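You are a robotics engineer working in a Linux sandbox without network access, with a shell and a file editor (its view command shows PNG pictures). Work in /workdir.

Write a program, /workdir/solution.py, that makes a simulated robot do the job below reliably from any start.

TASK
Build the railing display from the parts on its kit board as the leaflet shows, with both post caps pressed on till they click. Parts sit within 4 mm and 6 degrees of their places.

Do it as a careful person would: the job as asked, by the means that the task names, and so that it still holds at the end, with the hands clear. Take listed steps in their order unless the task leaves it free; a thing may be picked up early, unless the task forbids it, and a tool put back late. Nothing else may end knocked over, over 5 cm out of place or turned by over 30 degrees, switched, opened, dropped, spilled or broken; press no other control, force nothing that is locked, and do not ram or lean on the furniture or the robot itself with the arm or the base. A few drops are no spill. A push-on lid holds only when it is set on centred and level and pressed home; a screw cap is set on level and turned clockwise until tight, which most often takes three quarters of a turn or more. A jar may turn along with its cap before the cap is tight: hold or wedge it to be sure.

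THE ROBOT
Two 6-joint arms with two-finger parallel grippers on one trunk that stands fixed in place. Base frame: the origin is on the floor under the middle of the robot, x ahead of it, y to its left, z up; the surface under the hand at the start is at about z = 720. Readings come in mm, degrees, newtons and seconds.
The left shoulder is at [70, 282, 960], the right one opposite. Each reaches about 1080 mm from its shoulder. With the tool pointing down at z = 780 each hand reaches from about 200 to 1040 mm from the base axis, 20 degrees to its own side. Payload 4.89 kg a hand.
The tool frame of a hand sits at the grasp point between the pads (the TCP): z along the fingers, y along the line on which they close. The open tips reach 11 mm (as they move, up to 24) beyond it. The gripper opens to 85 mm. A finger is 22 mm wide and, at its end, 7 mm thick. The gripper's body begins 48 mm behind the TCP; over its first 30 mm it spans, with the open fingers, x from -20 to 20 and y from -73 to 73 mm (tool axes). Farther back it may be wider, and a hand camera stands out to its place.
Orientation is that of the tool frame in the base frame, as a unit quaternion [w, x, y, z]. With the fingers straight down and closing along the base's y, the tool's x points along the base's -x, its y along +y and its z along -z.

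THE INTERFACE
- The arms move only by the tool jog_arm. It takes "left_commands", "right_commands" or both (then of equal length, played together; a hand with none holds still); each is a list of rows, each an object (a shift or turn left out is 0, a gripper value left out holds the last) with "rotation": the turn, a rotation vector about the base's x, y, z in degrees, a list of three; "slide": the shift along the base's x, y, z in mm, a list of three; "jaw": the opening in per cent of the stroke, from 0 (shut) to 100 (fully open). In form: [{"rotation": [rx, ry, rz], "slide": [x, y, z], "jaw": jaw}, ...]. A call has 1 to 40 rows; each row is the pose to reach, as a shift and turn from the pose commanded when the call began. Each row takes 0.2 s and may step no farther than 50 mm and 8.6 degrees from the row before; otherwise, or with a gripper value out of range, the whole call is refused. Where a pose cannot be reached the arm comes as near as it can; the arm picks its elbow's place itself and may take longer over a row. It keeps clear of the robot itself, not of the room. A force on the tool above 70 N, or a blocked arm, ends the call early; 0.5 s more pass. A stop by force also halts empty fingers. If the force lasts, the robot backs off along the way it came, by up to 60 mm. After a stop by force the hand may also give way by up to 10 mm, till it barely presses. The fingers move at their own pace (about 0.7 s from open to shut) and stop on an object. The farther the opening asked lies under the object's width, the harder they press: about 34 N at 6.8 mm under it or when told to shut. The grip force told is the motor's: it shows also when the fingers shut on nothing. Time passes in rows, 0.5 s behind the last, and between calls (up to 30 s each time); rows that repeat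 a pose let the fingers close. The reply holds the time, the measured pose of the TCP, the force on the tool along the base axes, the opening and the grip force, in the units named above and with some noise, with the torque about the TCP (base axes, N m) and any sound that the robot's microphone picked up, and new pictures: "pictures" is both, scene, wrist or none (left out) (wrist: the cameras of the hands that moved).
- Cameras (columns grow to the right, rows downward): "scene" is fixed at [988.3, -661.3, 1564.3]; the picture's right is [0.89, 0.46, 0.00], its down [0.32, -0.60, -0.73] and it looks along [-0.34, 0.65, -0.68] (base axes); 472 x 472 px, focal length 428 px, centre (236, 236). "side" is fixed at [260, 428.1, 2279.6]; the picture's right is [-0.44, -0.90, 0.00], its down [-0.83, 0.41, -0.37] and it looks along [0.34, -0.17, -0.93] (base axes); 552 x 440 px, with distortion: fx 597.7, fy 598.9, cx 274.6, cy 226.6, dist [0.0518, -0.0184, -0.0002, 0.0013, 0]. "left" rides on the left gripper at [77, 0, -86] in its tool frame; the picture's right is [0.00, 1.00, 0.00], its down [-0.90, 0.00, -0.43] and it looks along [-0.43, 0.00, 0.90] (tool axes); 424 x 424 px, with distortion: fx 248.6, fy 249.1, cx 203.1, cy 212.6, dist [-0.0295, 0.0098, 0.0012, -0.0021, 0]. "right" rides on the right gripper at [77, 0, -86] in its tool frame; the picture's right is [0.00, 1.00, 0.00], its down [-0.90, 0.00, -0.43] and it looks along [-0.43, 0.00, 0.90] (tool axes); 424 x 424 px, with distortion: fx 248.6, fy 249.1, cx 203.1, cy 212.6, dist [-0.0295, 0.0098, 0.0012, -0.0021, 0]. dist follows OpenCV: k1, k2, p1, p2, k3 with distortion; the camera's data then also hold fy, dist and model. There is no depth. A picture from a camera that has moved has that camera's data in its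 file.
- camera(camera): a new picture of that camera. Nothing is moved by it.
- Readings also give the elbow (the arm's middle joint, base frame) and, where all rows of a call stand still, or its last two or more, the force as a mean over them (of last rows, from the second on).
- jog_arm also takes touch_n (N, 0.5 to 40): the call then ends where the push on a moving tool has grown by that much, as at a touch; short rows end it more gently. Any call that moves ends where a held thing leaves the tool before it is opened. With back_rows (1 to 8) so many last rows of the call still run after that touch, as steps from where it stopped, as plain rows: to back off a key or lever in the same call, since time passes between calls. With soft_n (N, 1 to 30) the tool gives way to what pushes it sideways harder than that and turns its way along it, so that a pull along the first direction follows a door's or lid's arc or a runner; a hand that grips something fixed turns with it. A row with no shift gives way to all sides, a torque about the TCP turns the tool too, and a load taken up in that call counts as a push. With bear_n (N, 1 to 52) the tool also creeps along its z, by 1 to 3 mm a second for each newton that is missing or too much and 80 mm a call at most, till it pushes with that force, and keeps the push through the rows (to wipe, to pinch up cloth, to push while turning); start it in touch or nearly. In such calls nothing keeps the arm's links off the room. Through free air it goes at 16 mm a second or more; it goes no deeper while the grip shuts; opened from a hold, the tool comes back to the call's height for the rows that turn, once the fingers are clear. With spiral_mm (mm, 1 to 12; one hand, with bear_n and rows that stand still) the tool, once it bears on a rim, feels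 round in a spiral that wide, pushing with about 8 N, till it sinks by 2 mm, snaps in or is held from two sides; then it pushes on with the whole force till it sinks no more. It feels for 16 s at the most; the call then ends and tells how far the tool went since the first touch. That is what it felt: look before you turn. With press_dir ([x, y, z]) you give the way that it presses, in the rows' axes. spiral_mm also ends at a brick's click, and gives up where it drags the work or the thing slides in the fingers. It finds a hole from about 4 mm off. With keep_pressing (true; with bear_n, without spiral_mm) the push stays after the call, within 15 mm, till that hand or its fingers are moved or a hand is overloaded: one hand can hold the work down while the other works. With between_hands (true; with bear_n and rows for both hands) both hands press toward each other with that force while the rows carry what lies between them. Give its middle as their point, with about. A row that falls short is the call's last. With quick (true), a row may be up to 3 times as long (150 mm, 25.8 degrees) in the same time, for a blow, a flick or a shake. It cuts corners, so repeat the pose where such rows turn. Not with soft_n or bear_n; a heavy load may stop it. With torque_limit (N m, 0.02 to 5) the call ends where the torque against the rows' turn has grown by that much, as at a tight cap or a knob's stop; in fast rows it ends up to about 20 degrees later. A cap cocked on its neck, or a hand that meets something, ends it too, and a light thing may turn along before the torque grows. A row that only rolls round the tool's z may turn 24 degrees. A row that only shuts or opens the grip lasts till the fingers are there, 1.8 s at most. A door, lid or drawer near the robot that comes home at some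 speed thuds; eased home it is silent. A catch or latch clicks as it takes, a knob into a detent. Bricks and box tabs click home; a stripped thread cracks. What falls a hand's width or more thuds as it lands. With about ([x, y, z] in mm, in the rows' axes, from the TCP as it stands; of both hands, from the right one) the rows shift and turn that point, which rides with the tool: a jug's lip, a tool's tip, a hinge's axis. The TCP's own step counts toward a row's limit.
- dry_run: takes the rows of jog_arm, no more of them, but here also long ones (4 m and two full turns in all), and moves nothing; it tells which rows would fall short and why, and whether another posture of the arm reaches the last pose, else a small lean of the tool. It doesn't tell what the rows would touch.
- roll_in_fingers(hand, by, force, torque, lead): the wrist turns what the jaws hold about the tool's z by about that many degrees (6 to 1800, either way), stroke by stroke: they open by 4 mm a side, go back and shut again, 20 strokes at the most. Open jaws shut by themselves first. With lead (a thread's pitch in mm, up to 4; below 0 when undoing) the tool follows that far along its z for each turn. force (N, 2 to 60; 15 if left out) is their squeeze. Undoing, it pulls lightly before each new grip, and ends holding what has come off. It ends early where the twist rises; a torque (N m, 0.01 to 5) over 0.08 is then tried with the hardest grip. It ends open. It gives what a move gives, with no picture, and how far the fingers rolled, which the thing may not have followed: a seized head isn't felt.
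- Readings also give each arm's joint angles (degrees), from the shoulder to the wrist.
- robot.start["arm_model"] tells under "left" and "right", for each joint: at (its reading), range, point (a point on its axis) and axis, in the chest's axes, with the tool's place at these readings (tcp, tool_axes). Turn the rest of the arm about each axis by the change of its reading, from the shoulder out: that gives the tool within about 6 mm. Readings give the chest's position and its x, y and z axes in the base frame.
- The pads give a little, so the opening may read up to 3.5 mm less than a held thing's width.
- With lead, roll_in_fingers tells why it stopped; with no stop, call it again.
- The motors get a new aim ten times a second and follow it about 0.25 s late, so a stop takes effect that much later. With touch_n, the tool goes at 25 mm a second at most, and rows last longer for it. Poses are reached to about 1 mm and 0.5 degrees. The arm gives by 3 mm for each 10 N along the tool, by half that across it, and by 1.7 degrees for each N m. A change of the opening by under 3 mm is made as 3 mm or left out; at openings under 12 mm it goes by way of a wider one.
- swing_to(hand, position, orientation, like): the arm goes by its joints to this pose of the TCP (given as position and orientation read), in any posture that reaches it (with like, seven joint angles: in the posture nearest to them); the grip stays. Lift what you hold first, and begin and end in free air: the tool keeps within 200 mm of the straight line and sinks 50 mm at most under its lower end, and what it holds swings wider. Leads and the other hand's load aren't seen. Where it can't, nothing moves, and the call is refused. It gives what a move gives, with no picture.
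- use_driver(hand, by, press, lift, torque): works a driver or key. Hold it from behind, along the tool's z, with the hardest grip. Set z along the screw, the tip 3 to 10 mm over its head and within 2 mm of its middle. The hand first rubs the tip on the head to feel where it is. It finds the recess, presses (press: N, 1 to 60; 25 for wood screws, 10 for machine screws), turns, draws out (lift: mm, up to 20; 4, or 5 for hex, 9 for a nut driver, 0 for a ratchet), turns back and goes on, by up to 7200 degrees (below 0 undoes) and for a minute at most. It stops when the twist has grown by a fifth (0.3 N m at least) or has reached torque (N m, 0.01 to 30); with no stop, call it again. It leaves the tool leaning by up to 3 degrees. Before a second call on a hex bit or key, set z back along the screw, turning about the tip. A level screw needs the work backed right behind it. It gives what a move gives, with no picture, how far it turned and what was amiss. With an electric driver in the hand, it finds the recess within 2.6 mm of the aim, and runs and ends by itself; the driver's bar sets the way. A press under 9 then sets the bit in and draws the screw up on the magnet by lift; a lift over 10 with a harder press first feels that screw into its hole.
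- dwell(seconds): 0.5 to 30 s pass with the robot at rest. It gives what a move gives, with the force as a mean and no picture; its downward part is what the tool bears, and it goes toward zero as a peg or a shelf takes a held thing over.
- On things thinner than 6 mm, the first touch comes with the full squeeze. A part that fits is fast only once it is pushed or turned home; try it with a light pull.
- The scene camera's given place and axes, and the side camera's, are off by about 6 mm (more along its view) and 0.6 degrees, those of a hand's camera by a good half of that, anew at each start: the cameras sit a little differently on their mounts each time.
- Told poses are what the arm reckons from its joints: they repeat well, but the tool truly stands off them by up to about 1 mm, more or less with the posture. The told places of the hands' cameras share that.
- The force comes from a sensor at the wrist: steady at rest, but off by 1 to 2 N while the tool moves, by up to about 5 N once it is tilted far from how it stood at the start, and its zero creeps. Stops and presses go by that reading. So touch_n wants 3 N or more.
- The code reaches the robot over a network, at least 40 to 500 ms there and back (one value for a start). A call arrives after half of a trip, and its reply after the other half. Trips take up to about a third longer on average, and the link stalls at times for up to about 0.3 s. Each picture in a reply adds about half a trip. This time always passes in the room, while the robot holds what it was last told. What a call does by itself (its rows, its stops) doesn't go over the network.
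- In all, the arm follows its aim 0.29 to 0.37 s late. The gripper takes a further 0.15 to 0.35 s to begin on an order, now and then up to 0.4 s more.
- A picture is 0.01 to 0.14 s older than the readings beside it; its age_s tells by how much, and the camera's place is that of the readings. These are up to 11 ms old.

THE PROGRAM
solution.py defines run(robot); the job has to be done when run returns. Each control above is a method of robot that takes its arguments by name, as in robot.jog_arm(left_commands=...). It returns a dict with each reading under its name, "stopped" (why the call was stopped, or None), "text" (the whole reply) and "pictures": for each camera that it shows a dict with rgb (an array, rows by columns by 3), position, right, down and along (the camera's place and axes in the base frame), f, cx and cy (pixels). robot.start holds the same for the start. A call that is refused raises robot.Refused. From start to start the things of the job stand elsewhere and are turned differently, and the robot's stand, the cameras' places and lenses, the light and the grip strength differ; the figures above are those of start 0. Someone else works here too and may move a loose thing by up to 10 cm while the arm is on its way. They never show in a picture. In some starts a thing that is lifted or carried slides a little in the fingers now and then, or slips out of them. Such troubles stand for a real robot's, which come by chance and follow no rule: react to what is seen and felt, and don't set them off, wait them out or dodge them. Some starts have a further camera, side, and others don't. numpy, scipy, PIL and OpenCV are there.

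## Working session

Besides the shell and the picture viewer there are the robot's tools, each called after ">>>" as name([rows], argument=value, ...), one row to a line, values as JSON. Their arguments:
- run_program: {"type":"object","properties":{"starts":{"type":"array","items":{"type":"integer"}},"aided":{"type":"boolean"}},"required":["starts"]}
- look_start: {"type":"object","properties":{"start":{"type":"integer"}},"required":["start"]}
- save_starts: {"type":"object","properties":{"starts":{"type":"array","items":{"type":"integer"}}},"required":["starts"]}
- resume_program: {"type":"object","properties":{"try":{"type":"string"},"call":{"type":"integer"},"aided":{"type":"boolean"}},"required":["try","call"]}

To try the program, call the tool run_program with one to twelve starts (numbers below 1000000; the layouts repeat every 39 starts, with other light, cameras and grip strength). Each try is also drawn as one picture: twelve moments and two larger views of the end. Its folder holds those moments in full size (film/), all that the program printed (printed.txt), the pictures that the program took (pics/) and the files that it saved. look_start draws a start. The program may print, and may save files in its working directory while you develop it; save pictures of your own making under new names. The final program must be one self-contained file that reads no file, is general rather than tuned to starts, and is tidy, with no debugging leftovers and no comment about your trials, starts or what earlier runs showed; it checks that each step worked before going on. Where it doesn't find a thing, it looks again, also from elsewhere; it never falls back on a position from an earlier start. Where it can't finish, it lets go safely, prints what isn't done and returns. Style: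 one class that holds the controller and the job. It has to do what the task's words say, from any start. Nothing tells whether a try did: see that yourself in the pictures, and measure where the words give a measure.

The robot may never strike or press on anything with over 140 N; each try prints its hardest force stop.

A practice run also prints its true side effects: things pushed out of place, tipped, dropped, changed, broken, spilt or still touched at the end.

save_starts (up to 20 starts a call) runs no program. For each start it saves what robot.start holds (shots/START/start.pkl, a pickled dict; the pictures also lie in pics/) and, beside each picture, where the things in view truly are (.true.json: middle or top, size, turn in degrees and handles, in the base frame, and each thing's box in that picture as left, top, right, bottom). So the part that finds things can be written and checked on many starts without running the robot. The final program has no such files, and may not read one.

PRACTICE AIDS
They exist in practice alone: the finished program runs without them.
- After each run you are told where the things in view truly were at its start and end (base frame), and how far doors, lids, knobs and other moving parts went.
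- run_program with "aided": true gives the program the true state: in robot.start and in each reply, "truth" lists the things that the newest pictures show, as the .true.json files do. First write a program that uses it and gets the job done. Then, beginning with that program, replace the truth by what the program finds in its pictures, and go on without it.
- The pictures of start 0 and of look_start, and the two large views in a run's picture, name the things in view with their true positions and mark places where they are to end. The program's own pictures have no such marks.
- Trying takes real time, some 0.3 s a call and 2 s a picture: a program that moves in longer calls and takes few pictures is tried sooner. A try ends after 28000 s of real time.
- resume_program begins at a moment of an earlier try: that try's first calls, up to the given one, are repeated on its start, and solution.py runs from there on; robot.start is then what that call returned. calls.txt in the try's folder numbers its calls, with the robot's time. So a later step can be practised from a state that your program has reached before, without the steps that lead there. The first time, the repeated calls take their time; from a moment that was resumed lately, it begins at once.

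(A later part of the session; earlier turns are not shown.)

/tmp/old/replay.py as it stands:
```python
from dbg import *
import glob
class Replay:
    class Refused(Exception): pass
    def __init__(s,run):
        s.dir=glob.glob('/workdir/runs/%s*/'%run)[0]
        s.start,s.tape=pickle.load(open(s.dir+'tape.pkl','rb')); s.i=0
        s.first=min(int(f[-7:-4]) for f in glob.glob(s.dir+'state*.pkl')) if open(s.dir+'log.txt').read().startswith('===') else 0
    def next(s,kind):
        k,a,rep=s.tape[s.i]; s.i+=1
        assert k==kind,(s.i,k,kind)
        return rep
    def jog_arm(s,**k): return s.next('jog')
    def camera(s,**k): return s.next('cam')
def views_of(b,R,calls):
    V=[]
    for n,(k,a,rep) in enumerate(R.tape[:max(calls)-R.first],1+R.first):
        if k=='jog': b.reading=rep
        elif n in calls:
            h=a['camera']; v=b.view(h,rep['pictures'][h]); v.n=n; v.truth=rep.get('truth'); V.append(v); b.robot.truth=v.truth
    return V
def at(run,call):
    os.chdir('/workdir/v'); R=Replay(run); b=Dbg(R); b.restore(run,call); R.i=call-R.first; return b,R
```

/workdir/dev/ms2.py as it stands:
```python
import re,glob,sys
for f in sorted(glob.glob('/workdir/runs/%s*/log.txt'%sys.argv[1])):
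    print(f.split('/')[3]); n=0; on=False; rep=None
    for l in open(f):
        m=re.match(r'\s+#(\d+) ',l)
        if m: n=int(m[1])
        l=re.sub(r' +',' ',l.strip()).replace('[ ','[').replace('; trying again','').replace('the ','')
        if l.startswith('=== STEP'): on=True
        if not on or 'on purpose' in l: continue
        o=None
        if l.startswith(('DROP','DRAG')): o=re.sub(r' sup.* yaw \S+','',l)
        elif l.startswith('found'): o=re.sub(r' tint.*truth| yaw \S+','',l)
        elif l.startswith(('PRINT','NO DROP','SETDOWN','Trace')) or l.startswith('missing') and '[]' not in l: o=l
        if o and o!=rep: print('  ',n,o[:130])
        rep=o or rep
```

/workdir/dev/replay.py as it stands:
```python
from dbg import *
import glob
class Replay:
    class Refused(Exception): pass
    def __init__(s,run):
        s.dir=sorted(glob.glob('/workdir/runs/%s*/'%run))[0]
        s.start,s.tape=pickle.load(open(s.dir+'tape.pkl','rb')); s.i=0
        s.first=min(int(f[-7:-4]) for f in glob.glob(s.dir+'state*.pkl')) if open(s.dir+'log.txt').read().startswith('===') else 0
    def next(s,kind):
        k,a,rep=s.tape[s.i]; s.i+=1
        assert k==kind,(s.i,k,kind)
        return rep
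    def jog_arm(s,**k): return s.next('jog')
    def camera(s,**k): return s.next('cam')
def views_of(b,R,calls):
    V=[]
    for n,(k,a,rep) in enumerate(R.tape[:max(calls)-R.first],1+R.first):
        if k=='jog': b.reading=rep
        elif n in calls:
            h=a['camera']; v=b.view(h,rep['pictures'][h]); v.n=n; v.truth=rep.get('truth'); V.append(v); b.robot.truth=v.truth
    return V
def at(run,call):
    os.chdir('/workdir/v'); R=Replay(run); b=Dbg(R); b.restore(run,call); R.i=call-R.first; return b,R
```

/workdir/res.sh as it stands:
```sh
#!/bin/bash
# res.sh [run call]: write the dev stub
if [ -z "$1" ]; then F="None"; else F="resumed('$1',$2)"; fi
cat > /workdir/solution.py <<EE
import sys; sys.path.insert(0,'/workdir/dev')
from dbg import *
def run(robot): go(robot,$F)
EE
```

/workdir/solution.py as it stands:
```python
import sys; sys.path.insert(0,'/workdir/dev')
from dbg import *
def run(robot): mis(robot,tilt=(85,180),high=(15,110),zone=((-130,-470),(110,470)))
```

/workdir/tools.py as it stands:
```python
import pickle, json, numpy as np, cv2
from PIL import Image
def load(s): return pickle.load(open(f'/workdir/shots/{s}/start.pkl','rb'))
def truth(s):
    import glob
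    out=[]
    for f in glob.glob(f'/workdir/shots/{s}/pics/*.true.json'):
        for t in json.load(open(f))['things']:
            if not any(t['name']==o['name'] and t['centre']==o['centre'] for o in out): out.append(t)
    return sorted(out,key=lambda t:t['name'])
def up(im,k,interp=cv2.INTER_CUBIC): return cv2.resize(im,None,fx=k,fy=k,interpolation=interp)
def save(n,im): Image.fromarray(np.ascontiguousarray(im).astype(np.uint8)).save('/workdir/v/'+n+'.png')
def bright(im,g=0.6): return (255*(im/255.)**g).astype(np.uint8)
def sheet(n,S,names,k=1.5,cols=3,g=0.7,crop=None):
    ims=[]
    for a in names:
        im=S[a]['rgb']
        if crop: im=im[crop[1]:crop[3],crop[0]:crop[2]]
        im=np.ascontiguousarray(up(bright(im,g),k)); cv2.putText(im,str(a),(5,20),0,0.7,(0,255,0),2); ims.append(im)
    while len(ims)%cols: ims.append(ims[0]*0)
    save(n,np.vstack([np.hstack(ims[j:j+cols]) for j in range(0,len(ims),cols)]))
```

```bash
cd /workdir && sed -n 400,790p src/f_job.py
```

```text
        costs = np.array([[pick.costs + index for index, pick in enumerate(pair)] for pair in picks])
        costs += grasps.costs + 0.15 * self.setbacks * self.random.random(len(grasps.costs))

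        def cheapest(totals):
            row, index, grasp = np.unravel_index(totals.argmin(), totals.shape)
            frame = picks[row][index].twin[grasp] @ grasps.frames[grasp]
            return (things[row], HANDS[index], frame) if totals.min() < np.inf else None

        if costs.min() == np.inf:
            return None
        choice = step and cheapest(costs + self.step_costs(step, self.scenery(*things)))
        return choice or cheapest(costs + [self.stage_values(thing).staged for thing in things])

    def is_handy(self, thing):
        """Whether a part lies clear of the display to be, and can still be taken when its turn comes."""
        if not thing.handy:
            around = np.concatenate([self.scenery(*self.loose()), self.to_come(self.due(thing.shape))])
            thing.handy = (gaps(placed(thing.pose, thing.shape.solids), self.to_come()).min() > 12
                           and self.can_take(thing, around))
        return thing.handy

    def next_pick(self, step):
        """What to take next: a part that must be moved early, the step's part, or one that hems that in."""
        place = placed(seat(step, self.site), step.shape.solids)
        wanted = ([thing for thing in self.loose(step.shape) if gaps(solids_of([thing]), place).min() < 3]
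                  or self.loose(step.shape))
        rest = [thing for thing in self.loose() if thing.shape is not step.shape and thing.shape is not LEAFLET]
        for things, aim in [([thing], None) for thing in rest if not self.is_handy(thing)] + [(wanted, step)]:
            choice = self.choose_pick(things, aim)
            if choice:
                return choice
        for thing in rest:
            if thing.moves < 2 and any(self.can_take(part, self.scenery(part, thing)) for part in wanted):
                choice = gaps(solids_of([thing]), solids_of(wanted), 90).min() < 90 and self.choose_pick([thing])
                if choice:
                    return choice
        return None

    def rate_grip(self, hand, ways, flips=False):
        """How well the load can be taken along the ways as it is held."""
        thing, frame = self.load[hand], inverse(self.grip[hand])
        grasp = Record(frames=frame[None], contacts=frame[None, :3, 3], spreads=np.array([9.0]))
        return grasp_costs(hand, thing.shape, grasp, ways, self.scenery(thing), flips, HELD_SLACK)

    def can_carry(self, hand, way, slack=0.0):
        thing = self.load[hand]
        return way_costs(hand, thing.shape, inverse(self.grip[hand])[None], way, self.scenery(thing), slack)[0] < np.inf

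    # ------------------------------------------------------------------------ handling

    def pick(self, thing, hand, grasp):
        """Takes a part, after a last look at it, and lifts it."""
        narrow, wide = jaw_widths(thing.shape, grasp)
        back = pose((0, 0, -BACK_OFF))
        self.park(OTHER[hand])
        self.set_jaw(hand, wide)
        self.travel(hand, thing.pose @ grasp @ back)
        self.review([self.view(hand)], thing)
        if self.lost:
            raise Setback(f"the {self.lost[0].shape.name} is no longer where it was")
        tool = thing.pose @ grasp
        self.slide(hand, tool @ pose((0, 0, -BACK_OFF + 15)))
        if self.slide(hand, tool, 5, touch_n=6):
            if norm(twist_between(self.tool(hand), tool)[:3]) > 3:
                self.slide(hand, tool @ back)
                self.forget(thing)
                raise Setback(f"the fingers met something on their way to the {thing.shape.name}")
            grasp = grasp @ pose((0, 0, -3))
            self.slide(hand, thing.pose @ grasp)
        self.set_jaw(hand, 0)
        if not -4.5 < self.opening(hand) - narrow < 3:
            self.set_jaw(hand, wide)
            self.slide(hand, tool @ back)
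            self.forget(thing)
            raise Setback(f"the fingers missed the {thing.shape.name}")
        self.load[hand], self.grip[hand], thing.holder, thing.tries = thing, inverse(grasp), hand, 0
        self.lift(hand)
        self.measure_grip(hand, [self.view(hand)])

    def lift(self, hand):
        """Lifts the load free; near the table's edge it is drawn inward as it rises, where there is room."""
        thing, around = self.load[hand], self.scenery(self.load[hand])
        spot = apply(inverse(self.site), middle_of(thing))[:2]
        inward = self.site[:3, :2] @ np.clip(np.clip(spot, TABLE_LOW + 110, TABLE_HIGH - 110) - spot, -50, 50)
        slant = pose(np.outer((0, 0.2, 0.5, 1), inward + 45 * UP)) @ thing.pose
        free = gaps(placed(slant[1:], thing.shape.solids), around).min() > 5 and self.can_carry(hand, slant)
        thing.way_out = way_out(thing, around)
        self.carry(hand, (slant if free else thing.way_out)[-1], 10)

    def carry(self, hand, frame, step=20, **options):
        """Moves the load straight to a pose."""
        path = straight(self.load[hand].pose, frame, step)
        return self.play(hand, path @ inverse(self.grip[hand]), **options)

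    def release(self, hand):
        thing = self.load[hand]
        self.load[hand] = thing.holder = None
        self.set_jaw(hand, jaw_widths(thing.shape, inverse(self.grip[hand]))[1])
        self.slide(hand, self.tool(hand) @ pose((0, 0, -BACK_OFF)), 12)

    def relabel(self, hand, twin):
        """Swaps the load's axes for an equal set, so that it has to go to the way's poses themselves."""
        self.grip[hand] = self.grip[hand] @ inverse(twin)
        self.load[hand].pose = self.tool(hand) @ self.grip[hand]

    def set_down(self, hand):
        """Puts the load where it is best taken from later or, failing that, on any free place or back where it was."""
        thing = self.load[hand]
        self.park(OTHER[hand])
        places = self.stage_values(thing)
        ways = [lifted(frame) for frame in places.frames] + [thing.way_out]
        ratings = [self.rate_grip(hand, [pose(rise * UP) @ way for rise in (0, 5, 10)]) for way in ways]
        totals = np.r_[np.minimum(places.values, 100), 200] + [rating.costs[0] + 4 * rating.way[0] for rating in ratings]
        totals += self.setbacks * self.random.random(len(totals))
        if not np.isfinite(totals).any():
            raise Setback(f"there is no place to set the {thing.shape.name} down")
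        frame, above = ways[totals.argmin()]
        self.relabel(hand, ratings[totals.argmin()].twin[0])
        self.travel(hand, above @ inverse(self.grip[hand]))
        self.measure_grip(hand, [self.view(hand)])
        if misfit(thing, above) > FAR_OFF:
            raise Setback(f"the {thing.shape.name} isn't held as was thought")
        self.aim(hand, above)
        self.carry(hand, pose(-6 * UP) @ frame, 2, touch_n=4)
        if thing.pose[2, 3] - frame[2, 3] > 15:
            self.carry(hand, above)
            raise Setback(f"the {thing.shape.name} met something as it was set down")
        self.release(hand)
        thing.pose, thing.handy, thing.moves = frame, True, thing.moves + 1
        self.review([self.view(hand)], thing)
        if thing.moves > 3:
            raise Setback(f"the {thing.shape.name} keeps needing another grasp")

    def aim(self, hand, frame):
        """Corrects the load's pose till the readings show it there."""
        for _ in range(3):
            error = twist_between(self.load[hand].pose, frame)
            if norm(error[:2]) < 0.3 and abs(error[2]) < 1 and norm(error[3:]) < 0.15:
                break
            self.carry(hand, frame, 5)

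    def lower(self, hand, step, end):
        """Lowers the load by touch, feeling round where it catches; tells how far above the end it stays."""
        axis, near = end[:3, 2], 2.5 if step.shape is BALUSTER else SEATED

        def height():
            return (self.load[hand].pose[:3, 3] - end[:3, 3]) @ axis

        for feel in (True, True, True, False):
            depths, length = [1.8], height() + 1.5
            while depths[-1] < length:
                depths.append(min(depths[-1] + (4.5 if 12 < depths[-1] < length - 10 else 1.8), length))
            self.play(hand, pose(-np.outer(depths, axis)) @ self.tool(hand), touch_n=step.push, soft_n=3)
            if feel and height() > near:
                self.jog(hand, [{}] * 3, bear_n=step.push, spiral_mm=3, press_dir=(-axis).tolist())
            if height() < SEATED:
                break
        return height()

    def watch(self, hand, way):
        """Brings the other hand to where its camera sees the load meet its place; tells if it got there."""
        model = self.load[hand].shape
        tools = way @ inverse(self.grip[hand])
        tools = np.concatenate([tools, tools[:1] @ pose((0, 0, -BACK_OFF))])
        swept = np.concatenate([solids.reshape(-1, 16) for solids in (
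            placed(tools, self.gripper(hand)), link_solids(hand, solve_arm(hand, tools)[0]), placed(way, model.solids))])
        points = np.concatenate([corners(model, way[1], 0), corners(model, way[0], 0.5)])
        own_ray = points.mean(0) - apply(tools[1], CAMERA_PLACE)
        return self.look_at(OTHER[hand], points, 130 + 0.6 * model.size.max(), [own_ray, -own_ray], padded(swept, ARM_GAP))

    def insert(self, hand, step, way):
        """Takes the load along its way into its place, and back out again if it doesn't go in."""
        thing, higher = self.load[hand], [*way, np.add(way[-1], (0, SAG, 0))]
        if self.can_carry(hand, way_poses(step, self.site, higher), HELD_SLACK):
            way = higher
        self.travel(hand, way_poses(step, self.site, way)[-1] @ inverse(self.grip[hand]))
        cameras = HANDS if self.watch(hand, way_poses(step, self.site, way)) else [hand]
        passed, self.clicked = [], False
        try:
            for stop in range(len(way) - 1, 0, -1):
                if passed and self.carry(hand, way_poses(step, self.site, way)[stop], 4.5, touch_n=14):
                    raise Setback("it met something on its way in")
                self.measure_grip(hand, [self.view(camera) for camera in cameras])
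                frames = way_poses(step, self.site, way)
                if misfit(thing, frames[stop]) > FAR_OFF or not self.can_carry(hand, frames[:stop + 1], 2.0):
                    raise Setback("it has shifted in the fingers")
                self.aim(hand, frames[stop])
                passed.append(self.tool(hand))
            left = self.lower(hand, step, frames[0])
            if left > SEATED + self.setbacks:
                if step.inside and self.setbacks and abs(left - step.inside.shape.size[2]) < 4:
                    step.inside.thing.seated, step.inside.thing = False, None
                raise Setback(f"it stuck {left:.1f} mm above its place")
        except Setback:
            for tool in passed[::-1] if self.load[hand] else []:
                self.slide(hand, tool, 6)
            raise
        if step.shape is CAP:
            self.bear_down(hand, 24)
        self.release(hand)
        thing.pose = seat(step, self.site)
        if step.shape is CAP and not self.clicked:
            self.press(hand, thing)
        self.inspect(step, thing, [self.view(camera) for camera in cameras])

    def bear_down(self, hand, force, shift=np.zeros(3)):
        """Pushes straight down with a force, and keeps the push up through a shift."""
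        shares = np.linspace(0, 1, 8 + int(norm(shift) / 6))
        self.jog(hand, [{"slide": (share * shift).tolist()} for share in shares], bear_n=force, press_dir=[0, 0, -1])

    def fingertip_plan(self, hand, thing, shift=np.zeros(3)):
        """The cost and the pose of the best way to put the shut fingers on a part and move on by a shift."""
        low, high = bounds(solids_of([thing], "shade"))
        tops = np.c_[(low + high)[:, :2] / 2, high[:, 2]][high[:, 2] > high[:, 2].max() - 2]
        tools, fingers = np.concatenate([fingertip_poses(top) for top in tops]), gripper_solids(0, 0)
        costs = (angle_between(tools[:, :3, 2], -UP) + np.abs(solve_arm(hand, tools)[0] - self.joints(hand)).max(1) / 2
                 + 50 * (clearance(hand, tools, fingers, self.other_arm(hand), CLOSE_MARGINS) < 0))
        for offset in (0 * UP, HOVER * UP, shift):
            room = solve_arm(hand, pose(offset) @ tools)[1]
            spare = clearance(hand, pose(offset) @ tools, fingers, self.scenery(thing), CLOSE_MARGINS)
            costs += np.where(np.minimum(room, spare) > 0, 20 / (1 + np.abs(room)), np.inf)
        return costs.min(), tools[costs.argmin()]

    def touch_down(self, hand, tool):
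        self.set_jaw(hand, 0)
        self.travel(hand, pose(HOVER * UP) @ tool)
        self.slide(hand, pose(-4 * UP) @ tool, 2.5, touch_n=5)

    def lift_off(self, hand):
        above = pose(HOVER * UP) @ self.tool(hand)
        for _ in range(2):      # the first move only takes the strain off the arm
            self.slide(hand, above, 8)

    def press(self, hand, cap):
        """Presses on the middle of a cap with shut fingers till it clicks."""
        cost, tool = self.fingertip_plan(hand, cap)
        if cost == np.inf:
            raise Setback("the fingers can't get at its top")
        self.touch_down(hand, tool)
        for force in (40, 52, 52):
            self.bear_down(hand, force)
            if self.clicked:
                break
        self.lift_off(hand)
        self.set_jaw(hand, STROKE)

    def drag(self, thing):
        """Slides a part that no hand can take to where one can, with the shut fingers on its top."""
        around, onward, plans = self.scenery(thing), self.stage_values(thing).onward, []
        for shift in slides(thing, self.site, around):
            moved = make_thing(thing.shape, pose(shift) @ thing.pose)
            ease = np.min(onward + [self.pick_costs(moved, hand, around).costs for hand in HANDS])
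            for hand in HANDS if ease < np.inf else ():
                cost, tool = self.fingertip_plan(hand, thing, shift)
                plans.append((cost + 100 * ease + norm(shift) / 4 + 20 * self.random.random(), hand, tool, shift))
        cost, hand, tool, shift = min(plans, key=lambda plan: plan[0], default=[np.inf] * 4)
        if cost == np.inf:
            raise Setback("no hand can take it where it lies")
        self.park(OTHER[hand])
        self.touch_down(hand, tool)
        self.bear_down(hand, 6, shift)
        self.lift_off(hand)
        thing.pose = pose(shift) @ thing.pose
        self.forget(thing)
        raise Setback("it had to be slid out from where it lay")

    def inspect(self, step, thing, views):
        """Counts a step as done if the pictures show its part in its place; looks from elsewhere if they don't."""
        goal = seat(step, self.site)
        for hand in (*HANDS, None):
            raised = pose(np.outer((0, 8, 16, 24), UP)) @ goal
            thing.pose = best_fit(views, step.shape, raised, self.others(thing), AS_SEEN, FINE).pose
            self.measure(views, thing, free_pose(thing, AS_SEEN))
            shown = merit(thing) > TRUSTED and thing.seen > 20
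            if not hand or shown and misfit(thing, goal) < IN_PLACE:
                break
            self.set_jaw(hand, STROKE)
            views += filter(None, [self.look_at(hand, corners(step.shape, goal), 220, [view.told[:3, 2] for view in views])])
        if step.shape is CAP and self.clicked:
            thing.pose = goal
        elif not shown:
            self.forget(thing)
            raise Setback("it isn't to be seen in its place")
        elif misfit(thing, goal) > IN_PLACE:
            raise Setback("it sits askew")
        elif step.shape is CAP and not self.setbacks:
            raise Setback("it didn't click")
        elif step.shape is CAP:
            self.doubts.append("a cap sits on its post, but was not heard to click")
        thing.seated, step.thing = True, thing

    # ------------------------------------------------------------------------ the whole job

    def advance(self, step):
        """Moves one part: into the step's place, or to where it waits for a better grasp or a later step."""
        if not self.busy_hand():
            if self.setbacks in (3, 6):
                self.search_table()
            if self.lost or self.lacks(step.shape):
                self.find_missing()
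                for thing in self.loose(step.shape):
                    if step.shape is not CAP and misfit(thing, seat(step, self.site)) < IN_PLACE:
                        thing.seated, step.thing = True, thing
                        return
            if not self.loose(step.shape):
                self.setbacks += SETBACKS // 2
                raise Setback("it is nowhere to be seen")
            choice = self.next_pick(step)
            if not choice:
                self.drag(self.random.choice(self.loose(step.shape)))
            self.pick(*choice)
        hand = self.busy_hand()
        thing = self.load[hand]
        rating = thing.shape is step.shape and thing.tries < 3 and self.rate_grip(hand, self.ways(step), True)
        if rating and rating.costs[0] < np.inf:
            thing.tries += 1
            self.relabel(hand, rating.twin[0])
            self.insert(hand, step, step.ways[rating.way[0]])
        else:
            self.set_down(hand)

    def build(self):
        """Takes the steps in their order, till all are done or one has failed too often."""
        self.take_stock()
        for _ in range(ROUNDS):
            step = self.due()
            if not step or self.setbacks >= SETBACKS:
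                break
            try:
                self.advance(step)
            except Setback as trouble:
                print(f"{step.shape.name}: {trouble}; trying again")
                self.setbacks += 1
            if step.thing:
                self.setbacks = 0

    def check_display(self):
        """A last look at the whole display, for parts that have left their places since they were put in."""
        done = [step for step in self.steps if step.thing]
        points = apply(self.site, ring(20, POST_Y, 150))
        views = []
        for hand in HANDS:
            self.park(OTHER[hand])
            views += filter(None, [self.look_at(hand, points, 400, [view.told[:3, 2] for view in views])])
        for step in done:
            check = best_fit(views, step.shape, [step.thing.pose], self.others(step.thing), AS_SEEN, FINE)
            if check.seen > 50 and (check.support < 0.35 or misfit(check, self.site @ step.goal) > 1.5 * IN_PLACE):
                self.doubts.append(f"a {step.shape.name} no longer shows in its place")

    def let_go(self):
        """Sets down what a hand still holds; where there is no free place, on what is below it."""
        for _ in range(3):
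            with suppress(Setback):
                if self.busy_hand():
                    self.set_down(self.busy_hand())
        hand = self.busy_hand()
        if hand:
            depth = self.load[hand].pose[2, 3] - TABLE_Z + self.load[hand].shape.size.max()
            self.slide(hand, pose(-depth * UP) @ self.tool(hand), 5, touch_n=5)
            self.release(hand)

    def clear_hands(self):
        for hand in HANDS:
            self.park(hand)

    def run(self):
        """Does the job, clears the hands away and tells what isn't done."""
        for stage in (self.build, self.let_go, self.check_display, self.clear_hands):
            try:
                stage()
            except Exception as trouble:
                print(f"{stage.__name__} was broken off: {trouble}")
            if not self.base:
                break
        left = Counter(step.shape.name for step in self.steps if not step.thing)
        undone = [f"{count} x {name} not put in" for name, count in left.items()] + self.doubts
        print("Not done: " + "; ".join(undone) if undone else "The railing display is built and both caps have clicked.")


def run(robot):
    RailingBuilder(robot).run()
```

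```bash
cd /workdir && cat dev/dbg.py | head -150; python dev/ms2.py 029 2>&1 | cut -c1-220 | head -120
```

```text
"""Development wrapper: logs, saves state."""
import os
os.environ.setdefault('OMP_NUM_THREADS','1'); os.environ.setdefault('OPENBLAS_NUM_THREADS','1')
import sys,time,pickle,traceback; sys.path[:0]=['/workdir','/workdir/src','/workdir/dev']
import f_job
from f_job import *
cv2.setNumThreads(1)
np.set_printoptions(precision=1,suppress=True,linewidth=200)
NM={'black post cap':'cap','bracketed post sleeve':'sleeve','cedar hand rail':'hand rail','silver guide rail':'guide rail','white bottom rail':'bottom rail','white rail support':'support','white trim collar':'collar','black baluster':'baluster'}
def log(*a):
    with open('log.txt','a') as f: print(*a,file=f)
def _print(*a):
    log('PRINT',*a); print(*a)
    if 'broken off' in str(a[0]): log(traceback.format_exc())
f_job.print=_print
class Tap:
    def __init__(s,r): s.r=r; s.start=r.start; s.Refused=r.Refused; s.n=0; s.truth=r.start.get('truth'); s.pics=[]; s.tape=[]
    def __getattr__(s,n): return getattr(s.r,n)
    def jog_arm(s,**k):
        rep=s.r.jog_arm(**k); s.n+=1; h='left' if 'left_commands' in k else 'right'; s.tape.append(('jog',k,{a:b for a,b in rep.items() if a!='truth'}))
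        o={a:b for a,b in k.items() if 'commands' not in a}; rows=k[h+'_commands']
        extra=[l for l in rep['text'].split('\n') if not l.startswith(('left_','right_','t:','chest','left joints','right joints'))]
        log('   #%d t%.0f %s n%d %s%s p%s f%s w%.1f'%(s.n,rep['t'],h[0],len(rows),' '.join(a[:-2].strip('_')+str(b) for a,b in o.items() if a!='press_dir'),' jaw%.0f'%(rows[0]['jaw']*.85) if 'jaw' in rows[0] else '',np.array(rep[h+'_position']),np.array(rep[h+'_force']),rep[h+'_grip_width']),(rep['stopped'] or '').split('; the commanded')[0].replace('the force on the tool changed by as much as was asked','TOUCH'),' | '.join(l for l in extra if l not in (rep['stopped'] or '') and not l.startswith('stopped'))[:300])
        return rep
    def camera(s,**k):
        rep=s.r.camera(**k); s.n+=1; s.truth=rep.get('truth'); s.tape.append(('cam',k,rep)); return rep
class Dbg(RailingBuilder):
    def __init__(s,r): super().__init__(Tap(r)); s.t0=time.time(); s.c0=time.process_time(); s.k=0
    def terr(s,th):
        T=[t for t in s.robot.truth or [] if NM.get(t['name'])==th.shape.name]
        if not T: return ''
        c=apply(th.pose,th.shape.middle+([9,0,0] if th.shape is SLEEVE else 0)); t=min(T,key=lambda t:norm(c-t['centre']))
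        return 'vs truth %s yaw %.1f/%d tilt %.1f/%d'%(c-t['centre'],np.degrees(np.arctan2(th.pose[1,0],th.pose[0,0])),t['yaw'],angle_between(th.pose[:3,2],UP),t['tilt'])
    def desc(s,th): return '%s at %s sup %.2f tint %.2f seen %d %s'%(th.shape.name,apply(inverse(s.site),middle_of(th)),th.support,th.tint,th.seen,s.terr(th))
    def view(s,camera,picture=None):
        picture=picture or s.robot.camera(camera=camera)['pictures'][camera]
        v=super().view(camera,picture); v.rgb=picture['rgb']; v.n=s.robot.n; return v
    def overlay(s,views,tag):
        ims=[]
        if not views: return
        for v in views:
            im=np.ascontiguousarray(cv2.resize((255*(v.rgb[:424,:424]/255.)**.75).astype(np.uint8),None,fx=1.5,fy=1.5,interpolation=cv2.INTER_CUBIC))
            for _,t,e in edge_pairs([v],s.others(),[]):
                for p in (project(v,camera_pose(v),apply(t.pose,t.shape.points[e.index]))[0]+.5)*1.5: im[int(p[1]),int(p[0])]=(0,255,0) if not t.holder else (255,0,255)
            ims.append(im)
        while len(ims)>3 and len(ims)%3: ims.append(ims[0]*0)
        im=np.vstack([np.hstack(ims[j:j+3]) for j in range(0,len(ims),3)])
        cv2.imwrite('o%03d_%s.jpg'%(s.robot.n,tag),im[...,::-1],[1,92])
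    def calibrate(s,views,reaches):
        super().calibrate(views,reaches)
        log('calib base',s.site[:3,3],'%.2f'%s.base.support,[twist_between(np.eye(4),s.mounts[h].pose) for h in HANDS])
    def search(s,views,*a,**k):
        n=len(s.things); super().search(views,*a,**k)
        for th in s.things[n:]: log('  found',s.desc(th))
        log('  missing',[m.name for m in s.missing()],'cpu %.0f'%(time.process_time()-s.c0)); s.overlay(views,'search')
    def measure(s,views,thing,belief):
        P=thing.pose; super().measure(views,thing,belief)
        log(' measure #%d'%s.robot.n,s.desc(thing),'drift',*[twist_between(np.eye(4),v.drift,v.told[:3,3])[:3] for v in views]); s.overlay(views,thing.shape.name.split()[0])
    def measure_grip(s,hand,views):
        g=s.grip[hand]; super().measure_grip(hand,views); log(' grip change',twist_between(g,s.grip[hand],apply(inverse(g),(0,0,8))))
    def review(s,views,*a):
        P={id(t):t.pose for t in s.loose()}; L=s.loose(); n=len(s.lost); super().review(views,*a); gone=s.lost[n:]
        log(' review',[(t.shape.name[:3],twist_between(P[id(t)],t.pose,t.shape.middle)) for t in L if t.pose is not P[id(t)] and norm(twist_between(P[id(t)],t.pose,t.shape.middle))>1.2],'GONE' if gone else '',[t.shape.name for t in gone])
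        if gone: s.overlay(views,'gone')
    def pick(s,thing,hand,grasp):
        log('PICK',hand,s.desc(thing),'grasp',grasp[:3,3],'z',(thing.pose@grasp)[:3,2],'x',(thing.pose@grasp)[:3,0]); super().pick(thing,hand,grasp)
    def drag(s,th): log('DRAG',s.desc(th)); super().drag(th)
    def set_down(s,*a): log('SETDOWN'); super().set_down(*a)
    def advance(s,step):
        log('=== STEP',step.shape.name,step.goal[:3,3],'call',s.robot.n,'real %.0f cpu %.0f'%(time.time()-s.t0,time.process_time()-s.c0)); s.save(); super().advance(step)
    def take_stock(s):
        if not s.base: super().take_stock()
    def save(s):
        class P(pickle.Pickler):
            def persistent_id(_,o): return o.name if isinstance(o,Record) and hasattr(o,'symmetry') else None
        with open('state%03d.pkl'%s.robot.n,'wb') as f: P(f).dump({k:v for k,v in vars(s).items() if k not in('robot','t0','c0','reading','overlay')}|{'reading':{k:v for k,v in s.reading.items() if k not in('pictures','truth')}})
    def restore(s,run,call):
        import glob
        class U(pickle.Unpickler):
            def persistent_load(_,n): return MODELS[n]
        vars(s).update(U(open(sorted(glob.glob('/workdir/runs/%s*/state%03d.pkl'%(run,call)))[0],'rb')).load()); s.robot.n=call
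        for t in s.things: vars(t).setdefault('handy',False); vars(t).setdefault('moves',0); vars(t).setdefault('tries',0); vars(t).setdefault('way_out',lifted(t.pose))
        old=s.steps; s.steps=building_steps()
        for a,b in zip(old,s.steps): b.thing=a.thing
    def inspect(s,step,thing,views):
        try: super().inspect(step,thing,views)
        finally: log(' inspect',step.shape.name,'misfit %.1f'%misfit(thing,seat(step,s.site)),twist_between(seat(step,s.site),thing.pose,thing.shape.middle)[:3],'views',len(views))
    def route(s,hand,*a):
        t0=time.process_time(); r=super().route(hand,*a); dt=time.process_time()-t0
        if r is None or dt>1.5: log('  route',hand,None if r is None else len(r),'cpu %.1f'%dt)
        return r
def resumed(run,call):
    def fn(b):
        b.restore(run,call); b.run()
    return fn
def go(robot,fn=None):
    b=Dbg(robot)
    try: (fn or Dbg.run)(b)
    except Exception as e: print('FAIL',repr(e) if isinstance(e,Setback) else traceback.format_exc()[-400:]); log(traceback.format_exc())
    log('END real %.0f cpu %.0f'%(time.time()-b.t0,time.process_time()-b.c0))
    pickle.dump((robot.start,b.robot.tape),open('tape.pkl','wb'))
def level_look(b,y,hand='left',name='lv'):
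    c=apply(b.site,(0,y,248)); turn=np.array([rot('z',h)@rot('y',-p)@DOWN@rot('z',r) for h in range(-90,91,15) for p in range(45,125,5) for r in (0,180,90,-90)])
    ray=turn@rot('y',-CAMERA_SLANT-8)[:,2]; eyes=c-175*ray; tools=pose(eyes-turn@CAMERA_PLACE,turn)
    J,room=solve_arm(hand,tools); ok=(room>3)&(np.abs(eyes[:,2]-c[2])<9)
    ok[ok]=clearance(hand,tools[ok],b.gripper(hand),b.obstacles(hand),TRAVEL_MARGINS)>0
    for i in sorted(np.nonzero(ok)[0],key=lambda i:abs(ray[i,1])+abs(ray[i,2])*5):
        r=b.route(hand,tools[i])
        if r is not None: break
    b.follow(hand,r); v=b.view(hand); p=project(v,camera_pose(v),c[None])[0][0].astype(int)
    im=np.pad(v.rgb,((80,80),(80,80),(0,0)))[p[1]:p[1]+160,p[0]:p[0]+160]; cv2.imwrite('%s.png'%name,cv2.resize((255*(im/255.)**.6).astype(np.uint8),None,fx=4,fy=4,interpolation=cv2.INTER_CUBIC)[...,::-1])
class Mis(Dbg):
    """drops parts on purpose, tilted, to exercise the recovery"""
    todo=['collar','sleeve','support','bottom rail','guide rail','baluster','hand rail','cap']
    tilt=(55,130); zone=((-120,-430),(80,430)); high=(10,60)
    def pick(s,thing,hand,grasp):
        super().pick(thing,hand,grasp)
        if thing.shape.name not in s.todo: return
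        s.todo=list(s.todo); s.todo.remove(thing.shape.name); m=thing.shape
        rng=np.random.default_rng(int(abs(s.robot.start['right_position'][0])*100)+s.robot.n); tried=0
        for _ in range(20000):
            R=rot('z',rng.uniform(0,360))@rot('x',rng.choice([-1,1])*rng.uniform(*s.tilt))@rot('z',rng.uniform(-15,15) if m.size[0]>100 else rng.uniform(0,360))
            fr=s.site@pose((*rng.uniform(*s.zone),rng.uniform(*s.high)))@resting(m,R,0); tool=fr@inverse(s.grip[hand])
            if solve_arm(hand,tool)[1]<5: continue
            if gaps(placed(fr,m.solids),s.scenery(thing)).min()<9 or gaps(placed(pose((0,0,s.site[2,3]+25-apply(fr,m.middle)[2]))@fr,m.solids),solids_of(s.others(thing)[1:]),40).min()<15: continue
            if clearance(hand,tool[None],gripper_solids(85,85),s.obstacles(hand),TRAVEL_MARGINS)[0]<0: continue
            r=s.route(hand,tool); tried+=1
            if r is not None or tried>5: break
        else: r=None
        if r is None: log('NO DROP',m.name); return
        s.follow(hand,r); log('DROP',s.desc(thing)); s.load[hand]=thing.holder=None; s.forget(thing); s.set_jaw(hand,85); s.slide(hand,s.tool(hand)@pose((0,0,-40)))
        raise Setback('dropped on purpose')
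def mis(robot,fn=None,**k):
    global Dbg
    for a,b in k.items(): setattr(Mis,a,b)
    keep=Dbg; Dbg=Mis
    try: go(robot,fn or keep.run)
    finally: Dbg=keep
029_start29
   35 PRINT collar: fingers met something on their way to collar
   41 found collar at [-72.5 324.2 9. ] sup 0.80 [-0.8 -1.5 -0.3] tilt 0.1/0
   51 DROP collar at [-99.6 34.4 85.8] tilt 107.2/1
   59 found collar at [-98.2 24.8 36.9] sup 0.77 [-0.3 0.1 -0.1] tilt 90.0/90
   137 DROP sleeve at [38.7 17. 166.9] tilt 106.5/1
   145 found sleeve at [139.3 104.6 44.2] sup 0.81 [-0.9 0.3 -0.9] tilt 74.6/75
   153 SETDOWN
   230 DROP tilt 89.3/0
   238 found support at [-81.2 597. 0.9] sup 0.81 [-0.7 -0.8 -0.8] tilt 90.0/90
   238 DRAG tilt 90.0/90
   245 PRINT support: it had to be slid out from where it lay
   251 found support at [-81.6 600. 0.9] sup 0.85 [-0.1 -0.7 0.2] tilt 90.0/90
   251 DRAG tilt 90.0/90
   258 PRINT support: it had to be slid out from where it lay
   285 found support at [-87.9 599.1 1. ] sup 0.84 [-0.4 -1.7 -0.7] tilt 90.0/90
   285 DRAG tilt 90.0/90
   293 PRINT support: it had to be slid out from where it lay
   299 found support at [-90.5 599.2 0.9] sup 0.86 [-1. -0.6 -0.8] tilt 90.0/90
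   299 found bottom rail at [-150.2 420.7 15.8] sup 0.68 [5.4 45.9 0.3] tilt 0.1/0
   299 DRAG tilt 90.0/90
   299 PRINT support: no hand can take it where it lies
   299 DRAG tilt 90.0/90
   299 PRINT support: no hand can take it where it lies
   326 DRAG tilt 90.0/90
   326 PRINT support: no hand can take it where it lies
   326 DRAG tilt 90.0/90
   326 PRINT support: no hand can take it where it lies
   334 PRINT Not done: 1 x support not put in; 1 x bottom rail not put in; 1 x guide rail not put in; 5 x baluster not put in; 1 x hand r
029_start30
   38 DROP collar at [56.5 -186.5 128.8] tilt 91.3/1
   46 found collar at [4.4 -322.6 37. ] sup 0.72 [0.8 0.8 -0. ] tilt 90.0/90
   54 SETDOWN
   107 DROP sleeve at [57.1 -44.7 144.9] tilt 94.5/0
   115 found sleeve at [116.2 12.9 45.4] sup 0.81 [0.8 0.6 0.5] tilt 76.2/76
   123 SETDOWN
   250 DROP tilt 87.1/0
   258 found support at [-110.8 -142.9 11.5] sup 0.80 [0.7 1.5 -0.5] tilt 89.5/90
   266 NO DROP guide rail
   266 SETDOWN
   329 NO DROP bottom rail
   409 DROP baluster at [-110.1 343.6 95.4] tilt 85.5/1
   417 found baluster at [-116. 386.9 7.7] sup 0.90 [-0.3 1.3 -0.1] tilt 90.0/90
   573 DROP hand rail at [-122.6 -302.4 150.8] tilt 87.4/0
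   582 found hand rail at [-116.4 -344.3 13. ] sup 0.79 [-0.1 0.1 -0. ] tilt 0.0/0
   621 DROP cap at [-119.6 212.2 143.8] tilt 86.7/0
   629 missing ['cap'] cpu 138
   656 found cap at [-216.6 174.9 12.6] sup 0.72 [0.1 1.4 -0.2] tilt 135.8/136
   694 SETDOWN
   739 PRINT The railing display is built and both caps have clicked.
029_start34
   38 DROP collar at [-73.9 -126.7 119.7] tilt 98.8/1
   46 found collar at [-139.1 -175.5 31.3] sup 0.77 [-0.1 1.1 0.4] tilt 40.8/139
   89 SETDOWN
   140 DROP sleeve at [2.8 -9.1 149.3] tilt 87.7/1
   148 found sleeve at [38.2 44.9 69. ] sup 0.81 [0.8 0.4 -0.2] tilt 82.6/82
   215 DROP tilt 89.9/0
   223 found support at [121.5 306.7 2.4] sup 0.75 [-0.9 0.4 -0.8] tilt 89.6/91
   223 DRAG tilt 89.6/91
   223 PRINT support: no hand can take it where it lies
   223 DRAG tilt 89.6/91
   223 PRINT support: no hand can take it where it lies
   250 DRAG tilt 89.8/91
   250 PRINT support: no hand can take it where it lies
   250 DRAG tilt 89.8/91
   250 PRINT support: no hand can take it where it lies
   250 DRAG tilt 89.8/91
   250 PRINT support: no hand can take it where it lies
   278 DRAG tilt 90.0/91
   278 PRINT support: no hand can take it where it lies
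   278 DRAG tilt 90.0/91
   278 PRINT support: no hand can take it where it lies
   286 PRINT Not done: 1 x support not put in; 1 x bottom rail not put in; 1 x guide rail not put in; 5 x baluster not put in; 1 x hand r
029_start43
   38 DROP collar at [98.5 58.1 64.6] tilt 89.1/0
   46 found collar at [97.4 67.2 37.1] sup 0.78 [1.5 0.7 0.1] tilt 90.7/90
   126 DROP sleeve at [89.8 -51.2 146.5] tilt 111.9/1
   134 found sleeve at [119.5 -18.9 44. ] sup 0.81 [0.8 0.2 -0.6] tilt 76.3/76
   170 SETDOWN
   218 DROP tilt 96.7/0
   226 found support at [25.3 236.8 12.1] sup 0.73 [0.6 0.4 0.1] tilt 91.2/90
   226 DRAG tilt 91.2/90
   233 PRINT support: it had to be slid out from where it lay
   239 found support at [16. 248.7 11.7] sup 0.77 [1.2 0.3 -0.2] tilt 90.0/90
   239 DRAG tilt 90.0/90
   246 PRINT support: it had to be slid out from where it lay
   272 found support at [10. 257.7 11.7] sup 0.79 [1.3 0.4 -0.3] tilt 90.0/90
   281 SETDOWN
   318 found support at [-147.6 -541.4 11.5] sup 0.68 [-0.1 -0.6 0.5] tilt 0.0/180
   356 PRINT bottom rail: fingers missed bottom rail
   362 found bottom rail at [-99.2 298.9 14.6] sup 0.91 [1.1 0.6 -0.4] tilt 0.0/0
   374 DROP bottom rail at [-45.4 304.5 98.5] tilt 85.6/0
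   382 found bottom rail at [-41.9 259.2 37.8] sup 0.70 [-14.6 -43.1 5.8] tilt 7.3/7
   417 PRINT bottom rail: it has shifted in fingers
   417 SETDOWN
   504 DROP guide rail at [-90.2 396.4 106.6] tilt 90.1/1
   512 found guide rail at [-49.7 411.6 14.7] sup 0.73 [1.7 0.3 -0.3] tilt 90.0/90
   564 DROP baluster at [-127.1 111.5 122.3] tilt 100.8/0
   572 found baluster at [-125.1 107.8 7.4] sup 0.92 [1. 0.5 -0.6] tilt 90.0/90
   688 DRAG baluster at [-125.1 107.8 7.4] tilt 90.0/90
   688 PRINT baluster: no hand can take it where it lies
   688 DRAG baluster at [-125.1 107.8 7.4] tilt 90.0/90
   697 PRINT baluster: it had to be slid out from where it lay
   703 found baluster at [-125.2 105.6 7.5] sup 0.91 [1. 0.4 -0.4] tilt 90.0/90
   742 DROP hand rail at [-129.8 -260.3 161.9] tilt 88.8/1
   751 found hand rail at [-85.5 -178.1 22.2] sup 0.71 [1.4 0.6 -1.8] tilt 93.5/90
   760 SETDOWN
   805 DROP cap at [-76.4 245.5 103. ] tilt 88.0/0
   813 missing ['cap'] cpu 196
   840 missing ['cap'] cpu 208
   868 missing ['cap'] cpu 222
   925 missing ['cap'] cpu 239
   953 missing ['cap'] cpu 251
   953 PRINT cap: it is nowhere to be seen
   981 missing ['cap'] cpu 262
   1009 missing ['cap'] cpu 274
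   1009 PRINT cap: it is nowhere to be seen
   1017 PRINT Not done: 1 x cap not put in
```

```bash
cd /workdir/dev && cat sim.py | head -80; nproc; (time python sim.py 0 1 2 3 4 5 6 7 8 9 10 11 12) 2>&1 | tail -30 | cut -c1-250
```

```text
"""planner test with an ideal robot and no pictures"""
from replay import *
from tools import truth
class Fake:
    class Refused(Exception): pass
    def __init__(s):
        s.T={h:PARKED[h].copy() for h in HANDS}; s.w=dict.fromkeys(HANDS,85.); s.t=0; s.start=s.rep(); s.width=None; s.heard=None
    def rep(s):
        r={'t':s.t,'stopped':None,'text':''}
        for h in HANDS:
            q=Rotation.from_matrix(s.T[h][:3,:3]).as_quat(); r[h+'_position']=s.T[h][:3,3].tolist(); r[h+'_orientation']=[q[3],*q[:3]]
            r[h+'_joint angles']=np.insert(solve_arm(h,s.T[h])[0],2,0); r[h+'_grip_width']=s.w[h]; r[h+'_force']=[0,0,0.]
        return r
    def jog_arm(s,**k):
        h='left' if 'left_commands' in k else 'right'; rows=k[h+'_commands']; r=rows[-1]; s.t+=.2*len(rows)+.8
        s.T[h]=nudge(s.T[h],np.r_[r.get('slide',[0,0,0]),r.get('rotation',[0,0,0])].astype(float),s.T[h][:3,3])
        if 'jaw' in r: s.w[h]=max(r['jaw']*.85,s.width or 0)
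        out=s.rep()
        if 'bear_n' in k: out['heard']='snap'
        return out
class Sim(Dbg):
    def view(s,c,picture=None): return Record(told=s.tool(c)@pose(CAMERA_PLACE,rot('y',-CAMERA_SLANT)))
    def measure(s,views,thing,belief): thing.support=thing.tint=.9; thing.seen=200
    def measure_grip(s,*a): return True
    def review(s,*a,**k): return []
    def inspect(s,step,thing,*a): thing.seated,step.thing=True,thing; s.line+=' ' 
    def save(s): pass
    def find_missing(s,*a): raise Setback('lost')
    def search_table(s): pass
    def pick(s,thing,hand,grasp,*a):
        s.line+='%s:%s%d'%(thing.shape.name[:3],hand[0],angle_between((thing.pose@grasp)[:3,2],-UP)); s.robot.r.width=float(jaw_widths(thing.shape,grasp)[0]); super().pick(thing,hand,grasp,*a); s.robot.r.width=None
    def set_down(s,h):
        th=s.load[h]; super().set_down(h); s.line+='>[%d %d %s]'%(*apply(inverse(s.site),middle_of(th))[:2],'up' if th.pose[2,2]>.5 else 'head' if th.pose[2,2]<-.5 else ('end' if abs(th.pose[2,0])>.7 else 'ly')+'%d'%np.degrees(np.arctan2(th.pose[1,2],th.pose[0,2])))
    def look_at(s,*a):
        v=super().look_at(*a)
        if v is None: s.line+='(blind)'
        return v
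def tpose(t):
    m=MODELS[NM[t['name']]]; c=np.array(t['centre'],float)
    if t['tilt']>2 and m is SLEEVE and t['tilt']<60: R=rot('x',t['tilt'])@rot('z',t['yaw'])
    elif t['tilt']>60 and m is SLEEVE: R=rot('z',{-83:-5,16:16,0:0,92:2}.get(int(t['yaw']),0))@rot('y',90)@rot('z',{-83:-90,16:90,0:180,92:90}.get(int(t['yaw']),0))
    elif t['tilt']>60: R=rot('z',t['yaw'])@rot('x',90)
    else: R=rot('z',t['yaw'])
    if t['tilt']>60 and m is SLEEVE: c[2]={-83:759,0:757}.get(int(t['yaw']),748)
    return make_thing(m,pose(c-R@(m.middle+([9,0,0] if m is SLEEVE else 0))+(UP*5 if 2<t['tilt']<30 and m is not SLEEVE else 0),R))
def make(i):
    os.makedirs('/tmp/w%d'%os.getpid(),exist_ok=True); os.chdir('/tmp/w%d'%os.getpid()); open('log.txt','w')
    b=Sim(Fake()); b.line=''
    class U(pickle.Unpickler):
        def persistent_load(_,n): return MODELS[n]
    if os.path.exists('/workdir/surv/%d.pkl'%i):
        S=U(open('/workdir/surv/%d.pkl'%i,'rb')).load(); b.base,b.things=S['base'],S['things']; b.line='* '
        for t in b.things: vars(t).update({k:v for k,v in vars(make_thing(t.shape,t.pose)).items() if k not in vars(t)})
    else:
        T=truth(i); from colstat import site as tsite; b.base=make_thing(BASE,tsite(T))
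        b.things=[tpose(t) for t in T if t['name'] in NM]+[make_thing(LEAFLET,b.site@pose((134,385,-7),rot('y',30)))]
    for k,m in enumerate(b.missing()): b.line+='+'+m.name[:3]; b.things.append(make_thing(m,b.site@pose((-100,260+80*k,0))))
    return b
if __name__=='__main__':
    for i in map(int,sys.argv[1:]):
        t0=time.process_time(); b=make(i); msgs=[]; f_job.print=lambda *a:msgs.append(' '.join(map(str,a)))
        try: b.build()
        except Setback as e: msgs.append(str(e))
        print(i,b.site[:2,3].astype(int),b.line,'t%d cpu%d'%(b.robot.r.t,time.process_time()-t0),list(dict.fromkeys(msgs)) or '',flush=True)
2
0 [812 182] * col:l30 col:l29 sle:l60 sle:l60 sup:l29 bot:l0 gui:l0 bal:l15 bal:l15 bal:l30 bal:l30 bal:l45 han:l14 cap:l0 cap:l15  t621 cpu30 
1 [863 233] col:l30 col:l30 sle:l45 sle:r45 sup:l30 bot:l0 gui:l0 bal:l15 bal:l30 bal:l30 bal:l45 bal:l45 han:l15 cap:l0 cap:l15  t665 cpu26 
2 [813 182] * col:l15 col:l29 sle:l44 sle:r14>[-128 196 head]sle:l59>[-55 356 ly-60]sle:l15 sup:l15 bot:l0 gui:l1 bal:l14 bal:l15 bal:l30 bal:l30 bal:l45 han:l14 cap:l0 cap:l15  t708 cpu51 
3 [863 183] * cap:l11>[52 292 up]col:l30 col:l30 sle:l45 sle:r45 sup:l15 bot:l0 gui:l14 bal:l29 bal:l30 bal:l45 bal:l45 bal:l45 han:l15 cap:l0 cap:l14  t663 cpu26 
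4 [862 282] * col:l34 col:l29 sle:l44 sle:l45>[-43 307 up]sle:l15 sup:l14 bot:l0 gui:l0 bal:l15 bal:l15 bal:l30 bal:l30 bal:l45 han:l14 cap:l0 cap:l15  t704 cpu37 
5 [813 232] * col:l29 col:l30 sle:l30 sle:l45 sup:l14 bot:l0 gui:l0 bal:l14 bal:l15 bal:l15 bal:l30 bal:l30 han:l14 cap:l0 cap:l15  t649 cpu30 
6 [812 183] * col:l36 col:l29 sle:l29 sle:r30 sup:l14 bot:l0 gui:l1 bal:l14 bal:l15 bal:l30 bal:l30 bal:l44 han:l12 cap:l0 cap:l14  t643 cpu29 
7 [812 182] * col:l29 col:l30 sle:l44>[-44 436 up]sle:l0 sle:r12 sup:l28 bot:l0 gui:l0 bal:l14 bal:l15 bal:l30 bal:l30 bal:l45 han:l14 cap:l0 cap:l14  t661 cpu36 
8 [863 182] * col:l16 col:l30 sle:l60 sle:r13>[28 -363 ly89]sle:r14>[-140 115 up]sle:l30 sup:l14 bot:l0 gui:l14 bal:l30 bal:l30 bal:l45 bal:l45 bal:l45 han:l14 cap:l0 cap:l15  t707 cpu38 
9 [813 182] * col:l30 col:l29 sle:l45 sle:r29 sup:l14 bot:l0 gui:l0 bal:l14 bal:l15 bal:l30 bal:l30 bal:l45 han:l14 cap:l14 cap:l13  t634 cpu29 
10 [862 183] * col:l30 col:l30 sle:l44 sle:r29 sup:l15 bot:l0 gui:l14 bal:l30 bal:l30 bal:l45 bal:l45 bal:l45 han:l15 cap:l0 cap:l30  t640 cpu23 
11 [813 181] * col:l29 col:l29 sle:l45 sle:l60 sup:l29 bot:l0 gui:l0 bal:l15 bal:l15 bal:l30 bal:l30 bal:l45 han:l14 cap:l0 cap:l15  t634 cpu30 
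12 [862 283] * col:l29 col:l29 sle:l44 sle:l44 sup:l14 bot:l0 gui:l0 bal:l14 bal:l15 bal:l30 bal:l30 bal:l45 han:l14 cap:l0 cap:l26  t654 cpu26 

real	7m4.954s
user	6m51.125s
sys	0m7.125s
```

```bash
cd /workdir && ./res.sh && cat solution.py && cp -r src src_030
```

```text
import sys; sys.path.insert(0,'/workdir/dev')
from dbg import *
def run(robot): go(robot,None)
```

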